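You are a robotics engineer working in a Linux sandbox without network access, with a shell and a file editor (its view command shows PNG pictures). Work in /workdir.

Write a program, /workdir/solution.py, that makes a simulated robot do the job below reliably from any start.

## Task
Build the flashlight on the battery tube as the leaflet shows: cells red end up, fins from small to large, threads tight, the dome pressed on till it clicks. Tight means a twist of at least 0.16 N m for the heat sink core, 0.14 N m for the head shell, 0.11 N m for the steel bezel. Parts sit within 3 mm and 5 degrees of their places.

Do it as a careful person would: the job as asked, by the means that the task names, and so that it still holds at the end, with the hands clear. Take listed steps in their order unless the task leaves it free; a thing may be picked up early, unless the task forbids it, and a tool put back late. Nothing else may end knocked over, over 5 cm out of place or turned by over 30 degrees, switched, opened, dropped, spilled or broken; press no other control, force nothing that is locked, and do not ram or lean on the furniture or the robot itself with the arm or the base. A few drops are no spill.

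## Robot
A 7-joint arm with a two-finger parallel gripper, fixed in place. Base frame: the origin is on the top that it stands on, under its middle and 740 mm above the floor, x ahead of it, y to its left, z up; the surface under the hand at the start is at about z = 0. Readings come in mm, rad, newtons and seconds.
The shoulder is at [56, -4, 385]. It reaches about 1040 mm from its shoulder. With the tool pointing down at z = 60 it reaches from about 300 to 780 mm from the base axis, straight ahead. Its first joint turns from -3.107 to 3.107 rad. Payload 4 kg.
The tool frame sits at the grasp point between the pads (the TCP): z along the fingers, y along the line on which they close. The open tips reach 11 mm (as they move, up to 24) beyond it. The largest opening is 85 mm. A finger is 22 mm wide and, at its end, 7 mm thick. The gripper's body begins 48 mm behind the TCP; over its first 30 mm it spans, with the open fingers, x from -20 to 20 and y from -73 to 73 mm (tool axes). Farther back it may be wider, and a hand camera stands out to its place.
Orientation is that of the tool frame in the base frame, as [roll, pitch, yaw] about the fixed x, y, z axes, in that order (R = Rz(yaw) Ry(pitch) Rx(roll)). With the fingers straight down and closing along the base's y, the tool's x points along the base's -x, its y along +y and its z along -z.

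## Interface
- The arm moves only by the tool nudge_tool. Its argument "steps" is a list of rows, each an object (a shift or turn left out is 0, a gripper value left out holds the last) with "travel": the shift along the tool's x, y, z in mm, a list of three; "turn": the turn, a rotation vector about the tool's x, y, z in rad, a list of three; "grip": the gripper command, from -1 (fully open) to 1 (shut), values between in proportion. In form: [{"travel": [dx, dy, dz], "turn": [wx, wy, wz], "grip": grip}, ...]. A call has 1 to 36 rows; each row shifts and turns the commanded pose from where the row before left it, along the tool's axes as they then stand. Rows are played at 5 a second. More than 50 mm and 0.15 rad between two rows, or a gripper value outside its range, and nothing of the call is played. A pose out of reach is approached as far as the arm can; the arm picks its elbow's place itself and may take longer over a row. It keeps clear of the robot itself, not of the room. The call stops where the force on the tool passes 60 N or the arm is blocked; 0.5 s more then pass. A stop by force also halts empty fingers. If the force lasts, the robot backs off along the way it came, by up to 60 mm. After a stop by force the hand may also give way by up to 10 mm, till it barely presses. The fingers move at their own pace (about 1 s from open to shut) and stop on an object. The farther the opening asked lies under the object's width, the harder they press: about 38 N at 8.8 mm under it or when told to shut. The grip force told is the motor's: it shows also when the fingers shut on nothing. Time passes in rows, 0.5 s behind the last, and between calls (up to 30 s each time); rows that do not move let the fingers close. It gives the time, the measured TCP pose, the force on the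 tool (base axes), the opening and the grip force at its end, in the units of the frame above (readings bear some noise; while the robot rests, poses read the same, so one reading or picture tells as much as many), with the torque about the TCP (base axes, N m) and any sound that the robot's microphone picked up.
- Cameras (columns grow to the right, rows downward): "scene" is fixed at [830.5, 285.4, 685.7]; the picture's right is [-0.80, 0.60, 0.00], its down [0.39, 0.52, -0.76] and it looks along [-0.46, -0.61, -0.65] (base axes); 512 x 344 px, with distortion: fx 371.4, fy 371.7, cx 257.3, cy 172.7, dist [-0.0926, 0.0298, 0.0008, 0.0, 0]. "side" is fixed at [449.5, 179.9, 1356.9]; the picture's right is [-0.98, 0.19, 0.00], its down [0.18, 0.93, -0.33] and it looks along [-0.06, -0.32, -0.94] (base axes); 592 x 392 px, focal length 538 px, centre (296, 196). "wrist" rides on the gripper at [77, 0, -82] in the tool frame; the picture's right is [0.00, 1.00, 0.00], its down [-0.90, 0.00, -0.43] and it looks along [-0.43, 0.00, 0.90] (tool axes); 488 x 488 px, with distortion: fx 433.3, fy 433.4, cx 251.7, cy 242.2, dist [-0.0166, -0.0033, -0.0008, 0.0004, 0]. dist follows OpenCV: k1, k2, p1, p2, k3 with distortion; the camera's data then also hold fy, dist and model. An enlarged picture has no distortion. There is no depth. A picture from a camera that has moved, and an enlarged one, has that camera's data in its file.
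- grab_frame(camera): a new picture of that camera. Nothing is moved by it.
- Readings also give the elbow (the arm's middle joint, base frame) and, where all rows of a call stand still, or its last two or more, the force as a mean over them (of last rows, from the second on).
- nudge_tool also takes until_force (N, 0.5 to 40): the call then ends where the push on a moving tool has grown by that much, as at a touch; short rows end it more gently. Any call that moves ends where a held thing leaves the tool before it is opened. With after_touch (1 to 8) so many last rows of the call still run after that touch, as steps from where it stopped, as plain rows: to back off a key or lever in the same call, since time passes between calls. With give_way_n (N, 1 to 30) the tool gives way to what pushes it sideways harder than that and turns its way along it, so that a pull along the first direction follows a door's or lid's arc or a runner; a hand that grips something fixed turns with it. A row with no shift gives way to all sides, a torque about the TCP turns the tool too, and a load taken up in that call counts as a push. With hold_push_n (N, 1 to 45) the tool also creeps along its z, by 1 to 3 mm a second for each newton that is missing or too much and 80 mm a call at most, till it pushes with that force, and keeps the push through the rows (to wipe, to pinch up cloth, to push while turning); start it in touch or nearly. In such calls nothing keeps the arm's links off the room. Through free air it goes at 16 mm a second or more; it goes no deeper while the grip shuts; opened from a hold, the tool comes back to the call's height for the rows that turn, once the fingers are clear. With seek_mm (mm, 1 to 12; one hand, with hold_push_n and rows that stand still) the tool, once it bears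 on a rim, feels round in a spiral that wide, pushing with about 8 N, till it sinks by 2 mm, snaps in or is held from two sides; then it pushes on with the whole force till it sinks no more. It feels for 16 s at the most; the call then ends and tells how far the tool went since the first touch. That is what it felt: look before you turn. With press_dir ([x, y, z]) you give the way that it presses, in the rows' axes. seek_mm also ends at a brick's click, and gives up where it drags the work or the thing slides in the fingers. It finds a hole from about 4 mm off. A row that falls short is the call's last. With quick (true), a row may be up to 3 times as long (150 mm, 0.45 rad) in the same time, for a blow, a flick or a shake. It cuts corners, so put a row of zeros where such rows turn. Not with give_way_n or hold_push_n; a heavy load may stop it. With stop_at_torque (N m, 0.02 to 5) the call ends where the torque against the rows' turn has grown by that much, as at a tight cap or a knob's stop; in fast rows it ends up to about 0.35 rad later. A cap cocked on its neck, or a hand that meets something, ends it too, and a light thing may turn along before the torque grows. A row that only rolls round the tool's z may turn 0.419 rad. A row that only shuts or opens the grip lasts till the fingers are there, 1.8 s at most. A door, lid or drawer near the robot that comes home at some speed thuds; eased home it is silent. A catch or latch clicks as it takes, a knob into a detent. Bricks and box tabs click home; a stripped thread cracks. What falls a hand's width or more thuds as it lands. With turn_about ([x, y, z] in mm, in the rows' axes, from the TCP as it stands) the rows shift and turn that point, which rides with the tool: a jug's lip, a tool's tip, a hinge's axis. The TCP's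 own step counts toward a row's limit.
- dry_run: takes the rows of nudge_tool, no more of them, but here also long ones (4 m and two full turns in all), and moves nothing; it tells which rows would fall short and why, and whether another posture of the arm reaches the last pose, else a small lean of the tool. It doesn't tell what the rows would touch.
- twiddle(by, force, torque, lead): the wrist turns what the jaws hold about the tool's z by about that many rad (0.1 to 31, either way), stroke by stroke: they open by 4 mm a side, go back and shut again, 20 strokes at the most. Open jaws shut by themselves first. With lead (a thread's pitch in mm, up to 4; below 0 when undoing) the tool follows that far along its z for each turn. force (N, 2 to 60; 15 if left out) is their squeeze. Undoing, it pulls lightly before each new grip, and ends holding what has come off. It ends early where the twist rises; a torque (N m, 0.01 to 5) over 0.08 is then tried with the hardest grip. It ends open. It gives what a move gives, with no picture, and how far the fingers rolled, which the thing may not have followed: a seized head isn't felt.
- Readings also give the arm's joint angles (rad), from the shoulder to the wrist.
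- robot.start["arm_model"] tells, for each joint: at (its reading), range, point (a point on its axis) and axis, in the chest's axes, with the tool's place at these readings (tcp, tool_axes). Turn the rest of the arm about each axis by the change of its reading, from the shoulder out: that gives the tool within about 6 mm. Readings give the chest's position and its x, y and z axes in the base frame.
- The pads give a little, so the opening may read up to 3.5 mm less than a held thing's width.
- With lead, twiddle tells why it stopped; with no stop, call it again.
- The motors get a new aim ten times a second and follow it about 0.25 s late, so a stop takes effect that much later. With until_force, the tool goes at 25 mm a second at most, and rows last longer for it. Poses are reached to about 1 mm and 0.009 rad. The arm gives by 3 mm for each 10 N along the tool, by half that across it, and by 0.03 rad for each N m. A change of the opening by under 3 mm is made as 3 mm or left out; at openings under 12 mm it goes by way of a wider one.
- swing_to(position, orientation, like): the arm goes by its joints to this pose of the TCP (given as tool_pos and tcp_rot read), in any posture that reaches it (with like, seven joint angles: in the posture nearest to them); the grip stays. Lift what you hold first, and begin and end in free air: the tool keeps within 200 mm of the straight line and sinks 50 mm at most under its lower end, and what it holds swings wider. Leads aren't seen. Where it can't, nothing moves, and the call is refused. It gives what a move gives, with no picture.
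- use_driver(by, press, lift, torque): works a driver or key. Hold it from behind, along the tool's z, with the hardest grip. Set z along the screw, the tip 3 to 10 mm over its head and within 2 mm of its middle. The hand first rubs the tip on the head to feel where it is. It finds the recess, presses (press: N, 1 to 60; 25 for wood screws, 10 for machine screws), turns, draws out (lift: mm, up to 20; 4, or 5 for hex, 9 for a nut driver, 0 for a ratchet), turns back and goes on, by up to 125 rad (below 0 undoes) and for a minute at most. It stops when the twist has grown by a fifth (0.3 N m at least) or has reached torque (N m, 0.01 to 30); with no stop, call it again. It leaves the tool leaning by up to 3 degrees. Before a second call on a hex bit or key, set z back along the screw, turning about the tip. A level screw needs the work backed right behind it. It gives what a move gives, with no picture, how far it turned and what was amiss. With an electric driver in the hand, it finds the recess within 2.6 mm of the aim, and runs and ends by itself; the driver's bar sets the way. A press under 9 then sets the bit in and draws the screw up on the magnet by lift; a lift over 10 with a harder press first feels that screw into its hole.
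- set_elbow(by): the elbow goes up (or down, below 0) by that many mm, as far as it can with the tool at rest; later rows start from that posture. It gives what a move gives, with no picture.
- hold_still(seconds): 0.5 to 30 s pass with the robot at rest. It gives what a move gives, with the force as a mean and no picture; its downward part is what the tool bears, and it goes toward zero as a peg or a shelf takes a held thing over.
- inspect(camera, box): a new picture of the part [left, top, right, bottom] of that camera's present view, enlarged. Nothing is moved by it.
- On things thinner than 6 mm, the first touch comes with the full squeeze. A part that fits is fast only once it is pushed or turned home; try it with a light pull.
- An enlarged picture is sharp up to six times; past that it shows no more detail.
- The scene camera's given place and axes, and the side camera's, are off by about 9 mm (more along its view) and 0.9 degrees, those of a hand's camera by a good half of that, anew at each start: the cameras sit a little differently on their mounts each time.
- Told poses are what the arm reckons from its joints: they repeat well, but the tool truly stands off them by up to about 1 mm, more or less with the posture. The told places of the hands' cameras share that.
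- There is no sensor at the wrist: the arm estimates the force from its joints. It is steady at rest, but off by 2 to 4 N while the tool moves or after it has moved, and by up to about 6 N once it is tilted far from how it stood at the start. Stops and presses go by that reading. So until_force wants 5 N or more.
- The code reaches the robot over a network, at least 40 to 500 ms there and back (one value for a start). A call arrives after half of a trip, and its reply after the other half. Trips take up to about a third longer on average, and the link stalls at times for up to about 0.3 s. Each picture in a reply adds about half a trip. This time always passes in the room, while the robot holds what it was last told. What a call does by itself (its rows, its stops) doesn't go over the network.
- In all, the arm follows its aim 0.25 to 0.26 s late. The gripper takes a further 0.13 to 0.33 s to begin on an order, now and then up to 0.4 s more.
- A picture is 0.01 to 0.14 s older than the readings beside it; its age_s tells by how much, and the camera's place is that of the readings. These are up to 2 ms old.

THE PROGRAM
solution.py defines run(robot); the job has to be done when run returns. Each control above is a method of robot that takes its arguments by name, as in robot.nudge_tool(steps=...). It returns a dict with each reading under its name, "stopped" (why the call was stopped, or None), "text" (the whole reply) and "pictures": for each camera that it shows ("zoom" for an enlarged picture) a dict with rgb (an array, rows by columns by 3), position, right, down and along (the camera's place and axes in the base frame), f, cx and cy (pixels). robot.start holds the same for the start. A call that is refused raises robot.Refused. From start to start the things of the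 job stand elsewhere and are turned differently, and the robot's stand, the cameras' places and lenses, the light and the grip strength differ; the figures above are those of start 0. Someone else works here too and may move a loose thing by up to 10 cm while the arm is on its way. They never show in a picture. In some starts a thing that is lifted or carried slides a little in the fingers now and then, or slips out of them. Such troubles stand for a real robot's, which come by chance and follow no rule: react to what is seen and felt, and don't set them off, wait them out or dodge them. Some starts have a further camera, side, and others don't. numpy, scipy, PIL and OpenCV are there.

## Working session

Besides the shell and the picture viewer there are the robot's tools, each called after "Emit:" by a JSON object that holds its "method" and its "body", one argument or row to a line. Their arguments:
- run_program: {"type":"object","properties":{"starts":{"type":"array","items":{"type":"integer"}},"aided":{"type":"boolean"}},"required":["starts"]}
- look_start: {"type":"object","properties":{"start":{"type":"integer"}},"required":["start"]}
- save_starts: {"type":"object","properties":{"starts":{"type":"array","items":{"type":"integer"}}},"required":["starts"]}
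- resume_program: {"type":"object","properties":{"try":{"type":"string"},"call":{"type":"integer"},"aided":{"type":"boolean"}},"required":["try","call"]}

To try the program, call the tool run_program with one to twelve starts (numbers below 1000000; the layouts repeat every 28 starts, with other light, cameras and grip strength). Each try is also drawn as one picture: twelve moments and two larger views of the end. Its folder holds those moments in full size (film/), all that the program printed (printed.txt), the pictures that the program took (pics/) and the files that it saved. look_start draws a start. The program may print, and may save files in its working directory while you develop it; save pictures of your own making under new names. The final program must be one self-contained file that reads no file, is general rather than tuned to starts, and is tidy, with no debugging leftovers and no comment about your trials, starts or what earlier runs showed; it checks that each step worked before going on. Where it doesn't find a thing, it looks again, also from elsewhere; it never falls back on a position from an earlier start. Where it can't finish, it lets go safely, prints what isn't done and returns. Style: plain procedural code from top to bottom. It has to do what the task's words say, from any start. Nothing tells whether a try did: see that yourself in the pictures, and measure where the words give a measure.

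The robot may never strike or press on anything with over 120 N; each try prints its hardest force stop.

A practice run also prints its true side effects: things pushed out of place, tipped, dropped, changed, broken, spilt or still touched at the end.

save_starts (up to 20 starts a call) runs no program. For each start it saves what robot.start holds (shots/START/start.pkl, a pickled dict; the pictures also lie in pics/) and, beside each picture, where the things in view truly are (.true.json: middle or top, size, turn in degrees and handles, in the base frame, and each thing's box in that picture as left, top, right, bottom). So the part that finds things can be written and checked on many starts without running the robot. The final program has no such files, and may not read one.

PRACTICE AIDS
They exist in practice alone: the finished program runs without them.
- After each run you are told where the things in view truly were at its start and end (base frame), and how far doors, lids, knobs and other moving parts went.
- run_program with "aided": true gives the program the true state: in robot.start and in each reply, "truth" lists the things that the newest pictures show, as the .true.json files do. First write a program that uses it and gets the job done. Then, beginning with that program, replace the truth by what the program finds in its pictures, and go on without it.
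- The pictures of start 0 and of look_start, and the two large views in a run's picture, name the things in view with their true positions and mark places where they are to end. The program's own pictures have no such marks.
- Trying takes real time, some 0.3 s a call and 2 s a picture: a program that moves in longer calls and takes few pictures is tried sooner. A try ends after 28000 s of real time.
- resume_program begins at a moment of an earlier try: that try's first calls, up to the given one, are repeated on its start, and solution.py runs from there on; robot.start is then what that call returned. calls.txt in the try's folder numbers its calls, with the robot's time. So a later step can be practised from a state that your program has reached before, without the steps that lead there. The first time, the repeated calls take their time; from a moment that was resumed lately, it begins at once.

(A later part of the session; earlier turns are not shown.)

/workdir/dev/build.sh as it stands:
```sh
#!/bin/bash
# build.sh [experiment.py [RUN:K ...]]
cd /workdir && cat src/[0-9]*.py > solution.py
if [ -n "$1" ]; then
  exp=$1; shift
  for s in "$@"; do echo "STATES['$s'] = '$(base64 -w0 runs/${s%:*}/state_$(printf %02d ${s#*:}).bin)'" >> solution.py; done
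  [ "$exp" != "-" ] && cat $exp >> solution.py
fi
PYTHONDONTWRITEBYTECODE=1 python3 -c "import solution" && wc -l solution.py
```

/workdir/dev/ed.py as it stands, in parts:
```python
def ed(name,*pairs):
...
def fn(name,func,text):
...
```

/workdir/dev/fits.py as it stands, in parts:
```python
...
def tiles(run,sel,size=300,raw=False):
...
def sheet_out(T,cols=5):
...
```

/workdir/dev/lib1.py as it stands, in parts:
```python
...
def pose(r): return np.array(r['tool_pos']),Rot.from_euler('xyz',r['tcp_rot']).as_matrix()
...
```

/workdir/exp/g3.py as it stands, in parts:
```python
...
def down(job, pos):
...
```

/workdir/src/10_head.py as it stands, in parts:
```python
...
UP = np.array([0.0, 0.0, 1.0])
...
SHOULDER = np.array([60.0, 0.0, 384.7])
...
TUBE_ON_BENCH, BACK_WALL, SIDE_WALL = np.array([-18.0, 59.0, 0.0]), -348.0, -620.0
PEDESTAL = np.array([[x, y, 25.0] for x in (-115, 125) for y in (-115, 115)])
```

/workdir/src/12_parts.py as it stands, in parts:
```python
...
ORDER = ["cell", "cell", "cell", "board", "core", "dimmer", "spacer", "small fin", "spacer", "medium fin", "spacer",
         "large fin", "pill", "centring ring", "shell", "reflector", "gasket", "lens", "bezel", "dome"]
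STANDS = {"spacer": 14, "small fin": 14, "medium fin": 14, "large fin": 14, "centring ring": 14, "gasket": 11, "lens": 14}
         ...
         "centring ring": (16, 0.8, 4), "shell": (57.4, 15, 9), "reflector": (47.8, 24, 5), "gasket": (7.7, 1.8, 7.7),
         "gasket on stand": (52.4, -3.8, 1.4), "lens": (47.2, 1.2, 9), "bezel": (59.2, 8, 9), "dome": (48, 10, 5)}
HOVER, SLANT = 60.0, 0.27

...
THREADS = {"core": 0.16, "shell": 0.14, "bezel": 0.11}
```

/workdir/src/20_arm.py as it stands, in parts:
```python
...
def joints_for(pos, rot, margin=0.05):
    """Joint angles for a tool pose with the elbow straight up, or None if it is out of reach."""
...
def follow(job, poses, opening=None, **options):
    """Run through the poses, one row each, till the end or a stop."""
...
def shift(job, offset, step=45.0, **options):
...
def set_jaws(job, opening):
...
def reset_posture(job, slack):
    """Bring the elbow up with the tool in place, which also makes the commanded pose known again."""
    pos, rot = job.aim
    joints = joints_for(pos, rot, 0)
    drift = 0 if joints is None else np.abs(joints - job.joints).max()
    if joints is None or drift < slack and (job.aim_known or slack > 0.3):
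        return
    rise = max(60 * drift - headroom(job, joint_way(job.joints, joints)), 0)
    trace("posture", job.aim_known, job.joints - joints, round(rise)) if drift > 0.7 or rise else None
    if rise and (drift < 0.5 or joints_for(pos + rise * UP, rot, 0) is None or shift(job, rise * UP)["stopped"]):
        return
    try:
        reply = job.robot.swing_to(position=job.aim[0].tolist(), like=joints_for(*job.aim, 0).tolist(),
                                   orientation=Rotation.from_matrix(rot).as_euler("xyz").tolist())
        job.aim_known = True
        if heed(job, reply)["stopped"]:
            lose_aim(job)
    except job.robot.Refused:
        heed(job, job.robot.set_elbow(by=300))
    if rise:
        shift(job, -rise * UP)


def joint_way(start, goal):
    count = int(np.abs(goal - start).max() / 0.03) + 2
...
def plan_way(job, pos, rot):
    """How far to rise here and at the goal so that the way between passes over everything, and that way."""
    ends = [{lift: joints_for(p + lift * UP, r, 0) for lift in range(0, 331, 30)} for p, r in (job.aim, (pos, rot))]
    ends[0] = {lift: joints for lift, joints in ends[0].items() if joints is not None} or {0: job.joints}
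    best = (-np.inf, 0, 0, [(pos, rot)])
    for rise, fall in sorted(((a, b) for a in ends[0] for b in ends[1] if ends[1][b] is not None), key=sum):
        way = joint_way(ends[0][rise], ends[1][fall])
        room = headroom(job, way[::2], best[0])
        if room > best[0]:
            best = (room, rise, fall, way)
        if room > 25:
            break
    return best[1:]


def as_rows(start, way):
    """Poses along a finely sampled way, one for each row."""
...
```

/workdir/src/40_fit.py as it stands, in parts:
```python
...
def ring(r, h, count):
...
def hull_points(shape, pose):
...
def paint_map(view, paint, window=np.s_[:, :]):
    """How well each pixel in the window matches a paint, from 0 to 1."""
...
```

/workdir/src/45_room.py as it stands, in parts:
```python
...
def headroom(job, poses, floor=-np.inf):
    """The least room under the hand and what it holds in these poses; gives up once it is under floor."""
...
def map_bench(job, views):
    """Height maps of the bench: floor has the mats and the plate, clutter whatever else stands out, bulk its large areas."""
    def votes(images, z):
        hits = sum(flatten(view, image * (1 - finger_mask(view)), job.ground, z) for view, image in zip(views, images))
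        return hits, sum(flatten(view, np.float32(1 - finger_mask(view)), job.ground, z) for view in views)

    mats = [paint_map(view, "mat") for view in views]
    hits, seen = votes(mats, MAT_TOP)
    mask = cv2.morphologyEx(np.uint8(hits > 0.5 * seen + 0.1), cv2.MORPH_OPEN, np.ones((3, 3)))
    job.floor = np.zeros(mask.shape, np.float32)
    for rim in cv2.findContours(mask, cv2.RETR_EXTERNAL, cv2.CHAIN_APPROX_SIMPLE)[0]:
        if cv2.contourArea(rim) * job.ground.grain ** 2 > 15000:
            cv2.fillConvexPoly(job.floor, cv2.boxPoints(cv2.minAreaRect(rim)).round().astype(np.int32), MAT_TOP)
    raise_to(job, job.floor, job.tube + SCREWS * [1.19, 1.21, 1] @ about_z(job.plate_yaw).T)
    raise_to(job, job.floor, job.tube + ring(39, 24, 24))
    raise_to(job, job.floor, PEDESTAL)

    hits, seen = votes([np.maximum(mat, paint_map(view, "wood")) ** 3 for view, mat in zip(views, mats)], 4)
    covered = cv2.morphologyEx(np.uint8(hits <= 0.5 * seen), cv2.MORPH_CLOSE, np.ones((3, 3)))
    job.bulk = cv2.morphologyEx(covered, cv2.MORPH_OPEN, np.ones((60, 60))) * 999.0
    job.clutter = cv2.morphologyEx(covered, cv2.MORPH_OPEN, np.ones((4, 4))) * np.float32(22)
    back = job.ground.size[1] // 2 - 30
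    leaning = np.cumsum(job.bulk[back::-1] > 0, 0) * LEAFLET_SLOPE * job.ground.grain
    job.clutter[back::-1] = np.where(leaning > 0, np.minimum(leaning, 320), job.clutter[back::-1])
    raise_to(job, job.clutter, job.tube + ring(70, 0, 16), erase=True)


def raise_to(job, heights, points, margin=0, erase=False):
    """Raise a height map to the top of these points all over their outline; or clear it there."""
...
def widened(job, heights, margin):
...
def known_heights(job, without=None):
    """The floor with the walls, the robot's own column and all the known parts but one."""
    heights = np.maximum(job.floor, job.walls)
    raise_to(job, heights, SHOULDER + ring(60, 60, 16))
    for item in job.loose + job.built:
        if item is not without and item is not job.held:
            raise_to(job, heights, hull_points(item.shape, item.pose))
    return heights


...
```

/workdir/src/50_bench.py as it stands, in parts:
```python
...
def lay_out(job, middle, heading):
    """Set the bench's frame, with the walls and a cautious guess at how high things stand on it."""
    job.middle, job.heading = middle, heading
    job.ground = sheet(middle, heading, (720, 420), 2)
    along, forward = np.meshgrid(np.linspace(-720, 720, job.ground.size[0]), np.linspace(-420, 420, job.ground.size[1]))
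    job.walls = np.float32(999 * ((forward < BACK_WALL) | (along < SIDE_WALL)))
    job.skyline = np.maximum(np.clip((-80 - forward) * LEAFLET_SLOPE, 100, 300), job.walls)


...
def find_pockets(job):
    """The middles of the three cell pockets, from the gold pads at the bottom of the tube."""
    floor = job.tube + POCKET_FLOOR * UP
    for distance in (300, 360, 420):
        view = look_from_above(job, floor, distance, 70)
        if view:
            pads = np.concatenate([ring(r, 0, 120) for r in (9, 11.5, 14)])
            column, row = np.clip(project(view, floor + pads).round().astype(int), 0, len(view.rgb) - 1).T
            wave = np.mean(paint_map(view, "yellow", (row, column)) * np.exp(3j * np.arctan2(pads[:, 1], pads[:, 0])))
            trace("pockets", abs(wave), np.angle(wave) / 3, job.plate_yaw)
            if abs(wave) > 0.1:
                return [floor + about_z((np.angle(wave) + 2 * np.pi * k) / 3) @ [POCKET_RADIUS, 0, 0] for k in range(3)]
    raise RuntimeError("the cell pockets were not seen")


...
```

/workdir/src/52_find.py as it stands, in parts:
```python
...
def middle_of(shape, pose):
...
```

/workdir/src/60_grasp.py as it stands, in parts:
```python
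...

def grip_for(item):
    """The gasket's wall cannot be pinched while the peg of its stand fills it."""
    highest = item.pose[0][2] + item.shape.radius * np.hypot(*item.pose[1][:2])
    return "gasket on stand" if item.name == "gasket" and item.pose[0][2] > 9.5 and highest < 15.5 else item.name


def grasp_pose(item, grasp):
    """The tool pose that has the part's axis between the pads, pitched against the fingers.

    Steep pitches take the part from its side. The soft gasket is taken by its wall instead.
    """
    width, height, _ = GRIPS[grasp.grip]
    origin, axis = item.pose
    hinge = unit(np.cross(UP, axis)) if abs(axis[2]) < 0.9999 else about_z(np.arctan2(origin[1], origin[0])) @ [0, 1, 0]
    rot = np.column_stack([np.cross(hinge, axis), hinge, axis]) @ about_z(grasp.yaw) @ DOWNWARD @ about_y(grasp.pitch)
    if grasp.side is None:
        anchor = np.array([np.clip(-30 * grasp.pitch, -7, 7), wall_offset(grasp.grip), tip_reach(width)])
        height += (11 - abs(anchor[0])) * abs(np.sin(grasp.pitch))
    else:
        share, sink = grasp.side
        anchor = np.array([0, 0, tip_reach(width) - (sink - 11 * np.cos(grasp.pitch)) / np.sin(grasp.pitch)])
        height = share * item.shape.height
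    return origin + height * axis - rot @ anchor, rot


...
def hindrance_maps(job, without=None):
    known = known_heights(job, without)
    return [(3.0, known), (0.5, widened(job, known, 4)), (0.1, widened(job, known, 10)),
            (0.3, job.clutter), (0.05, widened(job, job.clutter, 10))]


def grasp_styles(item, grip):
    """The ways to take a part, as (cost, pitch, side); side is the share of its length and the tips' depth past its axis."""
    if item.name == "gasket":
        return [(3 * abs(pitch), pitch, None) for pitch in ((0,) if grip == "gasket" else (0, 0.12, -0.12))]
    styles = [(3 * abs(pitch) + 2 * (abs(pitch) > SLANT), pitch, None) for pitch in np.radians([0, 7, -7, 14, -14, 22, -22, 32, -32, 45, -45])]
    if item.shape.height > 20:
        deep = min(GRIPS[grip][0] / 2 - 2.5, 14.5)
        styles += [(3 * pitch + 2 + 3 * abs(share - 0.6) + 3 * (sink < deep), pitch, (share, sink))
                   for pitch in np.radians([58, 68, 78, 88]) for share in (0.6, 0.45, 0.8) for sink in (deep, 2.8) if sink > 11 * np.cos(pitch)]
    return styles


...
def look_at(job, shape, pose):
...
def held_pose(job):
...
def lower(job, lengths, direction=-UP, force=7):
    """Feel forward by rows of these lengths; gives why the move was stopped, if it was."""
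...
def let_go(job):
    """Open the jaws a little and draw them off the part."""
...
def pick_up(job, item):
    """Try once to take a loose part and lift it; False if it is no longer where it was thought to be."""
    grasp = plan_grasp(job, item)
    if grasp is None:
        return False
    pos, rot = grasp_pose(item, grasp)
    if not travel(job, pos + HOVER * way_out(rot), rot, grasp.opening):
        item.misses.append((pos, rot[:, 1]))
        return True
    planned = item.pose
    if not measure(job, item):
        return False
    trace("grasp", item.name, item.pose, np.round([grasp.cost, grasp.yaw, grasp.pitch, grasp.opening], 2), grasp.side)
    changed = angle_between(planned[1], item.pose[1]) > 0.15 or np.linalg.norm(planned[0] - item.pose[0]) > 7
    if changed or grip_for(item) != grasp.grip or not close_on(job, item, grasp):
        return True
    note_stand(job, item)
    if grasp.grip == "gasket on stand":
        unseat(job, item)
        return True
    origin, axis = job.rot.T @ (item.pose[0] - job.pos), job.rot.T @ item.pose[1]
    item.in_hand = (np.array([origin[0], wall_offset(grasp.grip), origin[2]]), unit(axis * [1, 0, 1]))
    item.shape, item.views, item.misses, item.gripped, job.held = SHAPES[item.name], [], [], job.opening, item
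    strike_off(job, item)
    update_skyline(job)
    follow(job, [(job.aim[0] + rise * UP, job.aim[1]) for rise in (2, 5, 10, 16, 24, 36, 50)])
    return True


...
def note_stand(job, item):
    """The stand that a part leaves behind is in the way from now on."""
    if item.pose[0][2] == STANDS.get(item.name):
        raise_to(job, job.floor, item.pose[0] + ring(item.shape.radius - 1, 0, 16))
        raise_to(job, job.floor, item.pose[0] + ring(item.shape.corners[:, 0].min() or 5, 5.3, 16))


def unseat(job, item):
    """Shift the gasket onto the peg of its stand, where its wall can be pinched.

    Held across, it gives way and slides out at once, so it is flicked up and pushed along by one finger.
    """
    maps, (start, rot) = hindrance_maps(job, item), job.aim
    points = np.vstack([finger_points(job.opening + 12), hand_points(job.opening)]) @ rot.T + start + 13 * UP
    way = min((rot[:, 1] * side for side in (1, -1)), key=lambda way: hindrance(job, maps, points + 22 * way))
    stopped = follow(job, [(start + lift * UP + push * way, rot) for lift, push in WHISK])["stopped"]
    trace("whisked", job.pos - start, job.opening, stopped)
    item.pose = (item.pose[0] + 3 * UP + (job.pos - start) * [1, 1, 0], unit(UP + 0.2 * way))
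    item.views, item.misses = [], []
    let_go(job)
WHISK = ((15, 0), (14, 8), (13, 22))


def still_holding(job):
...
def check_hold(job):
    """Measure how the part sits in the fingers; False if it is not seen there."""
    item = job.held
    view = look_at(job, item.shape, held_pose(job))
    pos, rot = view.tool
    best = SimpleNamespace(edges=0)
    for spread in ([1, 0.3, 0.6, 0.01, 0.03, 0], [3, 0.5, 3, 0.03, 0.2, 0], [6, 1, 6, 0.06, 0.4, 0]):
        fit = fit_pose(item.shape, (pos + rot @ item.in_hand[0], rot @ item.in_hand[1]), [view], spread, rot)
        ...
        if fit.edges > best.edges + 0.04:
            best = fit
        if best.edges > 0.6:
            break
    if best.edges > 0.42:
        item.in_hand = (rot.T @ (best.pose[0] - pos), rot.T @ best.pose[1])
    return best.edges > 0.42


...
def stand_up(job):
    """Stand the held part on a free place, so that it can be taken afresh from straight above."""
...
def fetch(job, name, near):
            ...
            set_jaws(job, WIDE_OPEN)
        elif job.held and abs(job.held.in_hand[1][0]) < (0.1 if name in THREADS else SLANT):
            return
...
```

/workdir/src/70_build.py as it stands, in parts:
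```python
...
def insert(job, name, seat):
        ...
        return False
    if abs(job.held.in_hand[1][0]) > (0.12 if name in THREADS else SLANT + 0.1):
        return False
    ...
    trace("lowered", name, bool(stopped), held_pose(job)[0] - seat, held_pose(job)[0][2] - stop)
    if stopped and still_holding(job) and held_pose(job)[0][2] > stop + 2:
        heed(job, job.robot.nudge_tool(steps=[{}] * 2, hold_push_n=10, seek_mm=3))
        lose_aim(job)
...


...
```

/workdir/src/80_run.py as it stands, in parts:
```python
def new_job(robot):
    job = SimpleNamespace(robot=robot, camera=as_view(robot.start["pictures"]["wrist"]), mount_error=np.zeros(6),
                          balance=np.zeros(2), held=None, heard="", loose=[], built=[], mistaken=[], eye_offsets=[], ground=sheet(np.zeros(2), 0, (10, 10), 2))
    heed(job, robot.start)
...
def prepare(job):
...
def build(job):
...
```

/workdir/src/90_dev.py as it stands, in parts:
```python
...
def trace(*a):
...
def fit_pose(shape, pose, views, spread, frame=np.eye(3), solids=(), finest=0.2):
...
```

View /workdir/dev/a.png

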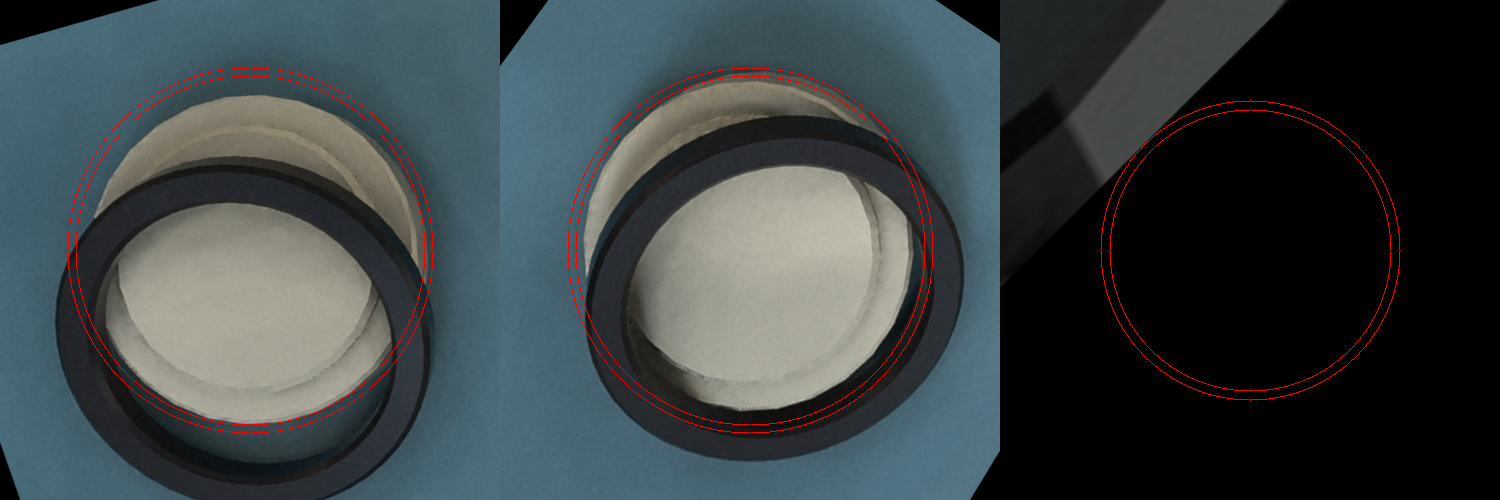

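```bash
cd /workdir; cat dev/ed.py; cat > /tmp/e1.py <<'E'
from ed import *
ed('10', 'PEDESTAL = np.array([[x, y, 25.0] for x in (-115, 125) for y in (-115, 115)])',
   '''
# The robot's own base plate, which overhangs the bench, and the post on it.
PEDESTAL = np.array([[x, y, 100.0] for x in (-82, 121) for y in (-136, 210)])
PEDESTAL_GAP, POST = 62.0, np.array([-45.0, 175.0, 0.0])''')
ed('12', 'HOVER, SLANT = 60.0, 0.27', '''HOVER = 60.0

# How far the fingers may slant against a part as it is fitted, and the rings that slide down the core.
SLANTS = dict.fromkeys(ORDER, 0.27) | {"core": 0.1, "shell": 0.1, "bezel": 0.1, "centring ring": 0.15, "gasket": 0.15, "lens": 0.15}
SLIDERS = ("dimmer", "spacer", "small fin", "medium fin", "large fin")''')
ed('20', '''    """How far to rise here and at the goal so that the way between passes over everything, and that way."""''',
   '''    """The way over everything to a pose: the room under it, the rise before it, the fall after it, and its poses."""''',
   '    return best[1:]\n', '    return best\n')
fn('20', 'travel', '''def sink(job, depth):
    """Go straight down, feeling the way wherever there is little room."""
    close = np.clip(15 - headroom(job, [(job.aim[0] - depth * UP, job.aim[1])]), 0, depth)
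    if depth > close and shift(job, (close - depth) * UP)["stopped"]:
        return
    if close:
        shift(job, -close * UP, 10, until_force=10)


def travel(job, pos, rot, opening=None):
    """Go to a pose over everything that is in the way: up, across and down.

    The arm lets its elbow sink as the hand turns, so the way is taken in short legs.
    """
    if joints_for(pos, rot, 0) is None:
        return False
    if opening is not None and abs(opening - job.opening) > 3:
        set_jaws(job, opening)
    room, rise, fall, way = plan_way(job, pos, rot)
    if rise and shift(job, rise * UP)["stopped"]:
        return False
    reset_posture(job, 0.7)
    poses, care = as_rows(job.aim, way), {"until_force": 15} if room < 0 else {}
    for leg in np.array_split(np.arange(len(poses)), 1 + len(poses) // 11):
        if follow(job, [poses[index] for index in leg], **care)["stopped"] or np.linalg.norm(job.pos - poses[leg[-1]][0]) > 15:
            trace("fell short", round(room), job.pos, poses[leg[-1]][0], job.joints, joints_for(*poses[leg[-1]], 0))
            return False
        reset_posture(job, 0.4 if leg[-1] < len(poses) - 1 else 0.15)
    sink(job, fall)
    trace("tight way", round(room), job.pos - pos) if room < 0 or np.linalg.norm(job.pos - pos) > 4 else None
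    return np.linalg.norm(job.pos - pos) < 8
''')
ed('20', '''    if rise:
        shift(job, -rise * UP)


def joint_way''', '''    sink(job, rise)


def joint_way''')
ed('45', '''    raise_to(job, job.floor, PEDESTAL)
''', '',
'''    job.clutter[back::-1] = np.where(leaning > 0, np.minimum(leaning, 320), job.clutter[back::-1])
''', '''    job.floor[back::-1] = np.maximum(job.floor[back::-1], np.minimum(leaning, 320))
''',
'''    """Height maps of the bench: floor has the mats and the plate, clutter whatever else stands out, bulk its large areas."""''',
'''    """Height maps of the bench: floor has the mats, the plate and the leaflet, clutter all that stands out, bulk its large areas."""''',
'''    """The floor with the walls, the robot's own column and all the known parts but one."""
    heights = np.maximum(job.floor, job.walls)
    raise_to(job, heights, SHOULDER + ring(60, 60, 16))
''', '''    """The floor with the walls, the emptied stands and all the known parts but one."""
    heights = np.maximum(job.floor, job.walls)
    for points in job.stands:
        raise_to(job, heights, points)
''')
ed('50', '''    """Set the bench's frame, with the walls and a cautious guess at how high things stand on it."""''',
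'''    """Set the bench's frame, with the walls, the robot's base and a cautious guess at how high things stand."""''',
'''    job.skyline = np.maximum(np.clip((-80''', '''    for points in (PEDESTAL, SHOULDER + ring(60, 60, 16), POST + ring(50, 999, 16)):
        raise_to(job, job.walls, points)
    job.skyline = np.maximum(np.clip((-80''',
'''            wave = np.mean(paint_map(view, "yellow", (row, column)) * np.exp(3j * np.arctan2(pads[:, 1], pads[:, 0])))
''', '''            gold = np.clip(view.rgb[row, column] @ np.array([1, 0, -1]) - 20, 0, 30) / 30
            wave = np.mean(gold * np.exp(3j * np.arctan2(pads[:, 1], pads[:, 0])))
''')
ed('80', 'mistaken=[],', 'mistaken=[], stands=[],')
ed('60', '''        height += (11 - abs(anchor[0])) * abs(np.sin(grasp.pitch))
''', '''        if on_stand(item) and item.name != "gasket" and (item.name in SLIDERS or abs(grasp.pitch) > SLANTS[item.name]):
            anchor[0], height = anchor[0] / 2, -1.5
        else:
            height += (11 - abs(anchor[0])) * abs(np.sin(grasp.pitch))
''',
'''def grip_for(item):''', '''def on_stand(item):
    return item.pose[0][2] == STANDS.get(item.name)


def grip_for(item):''',
'''    Steep pitches take the part from its side. The soft gasket is taken by its wall instead.''',
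'''    Steep pitches take the part from its side, and on a stand the tips can reach below it. The soft gasket is taken by its wall.''',
'''    if item.name == "gasket":
        return [(3 * abs(pitch), pitch, None) for pitch in ((0,) if grip == "gasket" else (0, 0.12, -0.12))]
    styles = [(3 * abs(pitch) + 2 * (abs(pitch) > SLANT), pitch, None) for pitch in np.radians([0, 7, -7, 14, -14, 22, -22, 32, -32, 45, -45])]
''', '''    styles = [(abs(pitch) * (12 if item.name == "gasket" else 3) + 2 * (abs(pitch) > SLANTS[item.name]), pitch, None)
              for pitch in np.radians([0, 7, -7, 14, -14, 22, -22, 32, -32, 45, -45])]
''',
'''            (0.3, job.clutter), (0.05, widened(job, job.clutter, 10))]''',
'''            (0.3, job.clutter), (0.05, widened(job, job.clutter, 10)), (0.05, widened(job, 3 * job.clutter, 4))]''',
'''    follow(job, [(job.aim[0] + rise * UP, job.aim[1]) for rise in (2, 5, 10, 16, 24, 36, 50)])
    return True
''', '''    lift(job)
    return True


def lift(job):
    """Lift the held part gently, and draw it out from under the robot's base plate where that overhangs it."""
    hull = hull_points(job.held.shape, held_pose(job))
    ahead, behind = (PEDESTAL.max(0) + 8 - hull.min(0))[:2], (PEDESTAL.min(0) - 8 - hull.max(0))[:2]
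    steps = [rise * UP for rise in (2, 5, 10, 16, 24, 36, 50)]
    if ahead.min() > 0 > behind.max():
        aside = min([*np.eye(2, 3) * ahead[:, None], *np.eye(2, 3) * behind[:, None]], key=np.linalg.norm)
        steps = [step for step in steps[:1] + steps[1:] if step[2] < max(PEDESTAL_GAP - hull[:, 2].max(), 3)]
        steps += [steps[-1] + aside * share for share in (0.3, 0.6, 1)] + [aside + rise * UP for rise in (45, 80, 110)]
    follow(job, [(job.aim[0] + step, job.aim[1]) for step in steps])
'''.replace('steps[:1] + steps[1:]', 'steps'),
'''    if item.pose[0][2] == STANDS.get(item.name):
        raise_to(job, job.floor, item.pose[0] + ring(item.shape.radius - 1, 0, 16))
        raise_to(job, job.floor, item.pose[0] + ring(item.shape.corners[:, 0].min() or 5, 5.3, 16))
''', '''    if on_stand(item):
        job.stands += [item.pose[0] + ring(item.shape.radius - 2, 0, 16), item.pose[0] + ring(item.shape.corners[:, 0].min() or 5, 5.3, 16)]
''',
'''follow(job, [(start + lift * UP + push * way, rot) for lift, push in WHISK])''', '''follow(job, [(start + rise * UP + push * way, rot) for rise, push in ((15, 0), (14, 8), (13, 22))])''',
'''WHISK = ((15, 0), (14, 8), (13, 22))
''', '',
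'''(0.1 if name in THREADS else SLANT)''', 'SLANTS[name]')
ed('12', '"gasket on stand": (52.4, -3.8, 1.4)', '"gasket on stand": (52.4, -3.8, 1.7)')
ed('70', '''(0.12 if name in THREADS else SLANT + 0.1)''', '1.3 * SLANTS[name]',
'''    if stopped and still_holding(job) and held_pose(job)[0][2] > stop + 2:
''', '''    if name in SLIDERS and held_pose(job)[0][2] < entry - 4:
        return True
    if stopped and still_holding(job) and held_pose(job)[0][2] > stop + 2:
''')
E
cp /tmp/e1.py dev/e1.py; dev/py dev/e1.py; dev/build.sh
```

```text
def ed(name,*pairs):
    import glob
    p=glob.glob(f'/workdir/src/{name}*.py')[0]; s=open(p).read()
    for a,b in zip(pairs[::2],pairs[1::2]):
        assert s.count(a)==1,(name,s.count(a),a[:70]); s=s.replace(a,b)
    open(p,'w').write(s)
def fn(name,func,text):
    import glob,re
    p=glob.glob(f'/workdir/src/{name}*.py')[0]; s=open(p).read()
    a=s.index(f'def {func}('); m=re.search(r'\n\n\n(def |# |[A-Z])',s[a:]); b=a+m.start() if m else len(s.rstrip('\n'))
    s=s[:a]+text.strip('\n')+s[b:] if text.strip() else s[:a-3]+s[b:]
    open(p,'w').write(s)
1608 solution.py
```

```bash
cd /workdir; grep -h "in hand lens" runs/03[0-3]*/trace.txt | cut -c1-110; cat > dev/v.py <<'E'
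from d import *
from fits import *
T=[]
for r in ('033_start1','033_start2','033_start5','033_start8','033_start10'):
    n=sorted({l.split()[0][1:] for l in open(f'/workdir/runs/{r}/trace.txt') if 'in hand lens' in l})[-1:]
    T+=tiles(r,n,300,True)
sheet_out(T[::2]+T[1::2],5)
E
dev/py dev/v.py
```

```text
[804 1572s] in hand lens [ 0.74 -0.16 1.17] [-0.36 0.01 -0.93] 0.34 0.34
[804 1572s] in hand lens [-7.01 -0.03 10.07] [-0.44 -0. -0.9 ] 0.62 0.62
[825 1604s] in hand lens [ 0.1 0.02 -0.61] [-0. -0. -1.] 0.75 0.75
[644 1125s] in hand lens [ 0.72 0.29 -0.88] [ 0.24 -0.01 -0.97] 0.8 0.8
[541 1059s] in hand lens [-0.39 0.3 -0.34] [-0.12 -0.01 -0.99] 0.73 0.73
[725 1410s] in hand lens [ 0.56 0.15 -0.45] [-0.12 -0. -0.99] 0.73 0.73
[592 1324s] in hand lens [ 0.89 0.1 -0.6 ] [-0.27 -0.01 -0.96] 0.66 0.66
```

View /workdir/dev/a.png

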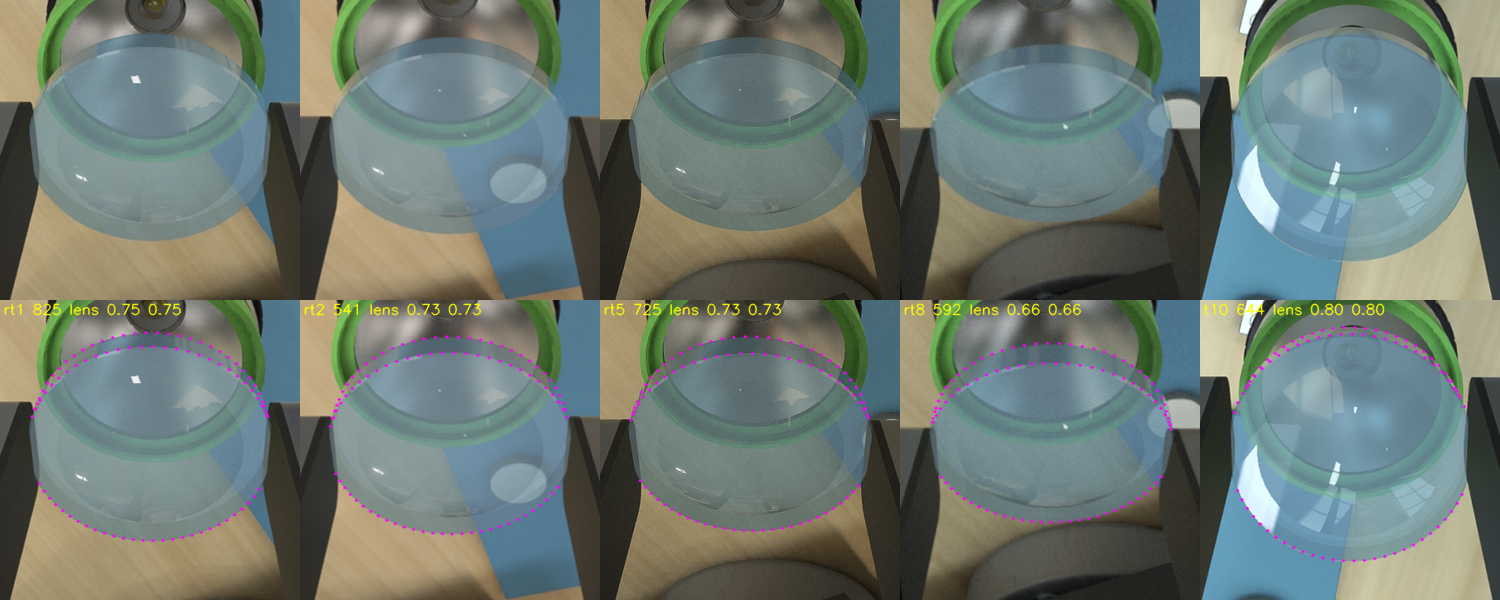

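```bash
cd /workdir; cat > dev/e1.py <<'E'
from ed import *
fn('60', 'check_hold', '''def check_hold(job):
    """Measure how the part sits in the fingers; False if it is not seen there."""
    item = job.held
    view = look_at(job, item.shape, held_pose(job))
    pos, rot = view.tool
    expected, best = (pos + rot @ item.in_hand[0], rot @ item.in_hand[1]), (0, None)
    for spread in ([1, 0.3, 0.6, 0.01, 0.03, 0], [3, 0.5, 3, 0.03, 0.2, 0], [6, 1, 6, 0.06, 0.5, 0]):
        fit = fit_pose(item.shape, expected, [view], spread, rot)
        merit = fit.edges - 0.02 * np.linalg.norm(middle_of(item.shape, fit.pose) - middle_of(item.shape, expected))
        trace("in hand", item.name, rot.T @ (fit.pose[0] - pos) - item.in_hand[0], rot.T @ fit.pose[1], round(fit.edges, 2), round(fit.paint, 2))
        if merit > best[0] + 0.04:
            best = (merit, fit.pose)
        if best[0] > 0.53:
            break
    if best[0] > 0.4:
        item.in_hand = (rot.T @ (best[1][0] - pos), rot.T @ best[1][1])
    return best[0] > 0.4
''')
s=open('/workdir/src/80_run.py').read()
s+='''

def give_up(job, trouble):
    """Put down whatever is in the fingers and say what is left to do."""
    print(f"Not done: {trouble}. Still to fit: {', '.join(ORDER[max(len(job.built) - 1, 0):])}.")
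    if job.held:
        try:
            stand_up(job)
        except (RuntimeError, job.robot.Refused):
            pass
    if job.held:
        lower(job, [4] * 100)
        let_go(job)


def run(robot):
    job = new_job(robot)
    try:
        prepare(job)
        build(job)
    except (RuntimeError, robot.Refused) as trouble:
        give_up(job, trouble)
    shift(job, 60 * UP)
'''
open('/workdir/src/80_run.py','w').write(s)
E
dev/py dev/e1.py; dev/build.sh
```

```text
1632 solution.py
```

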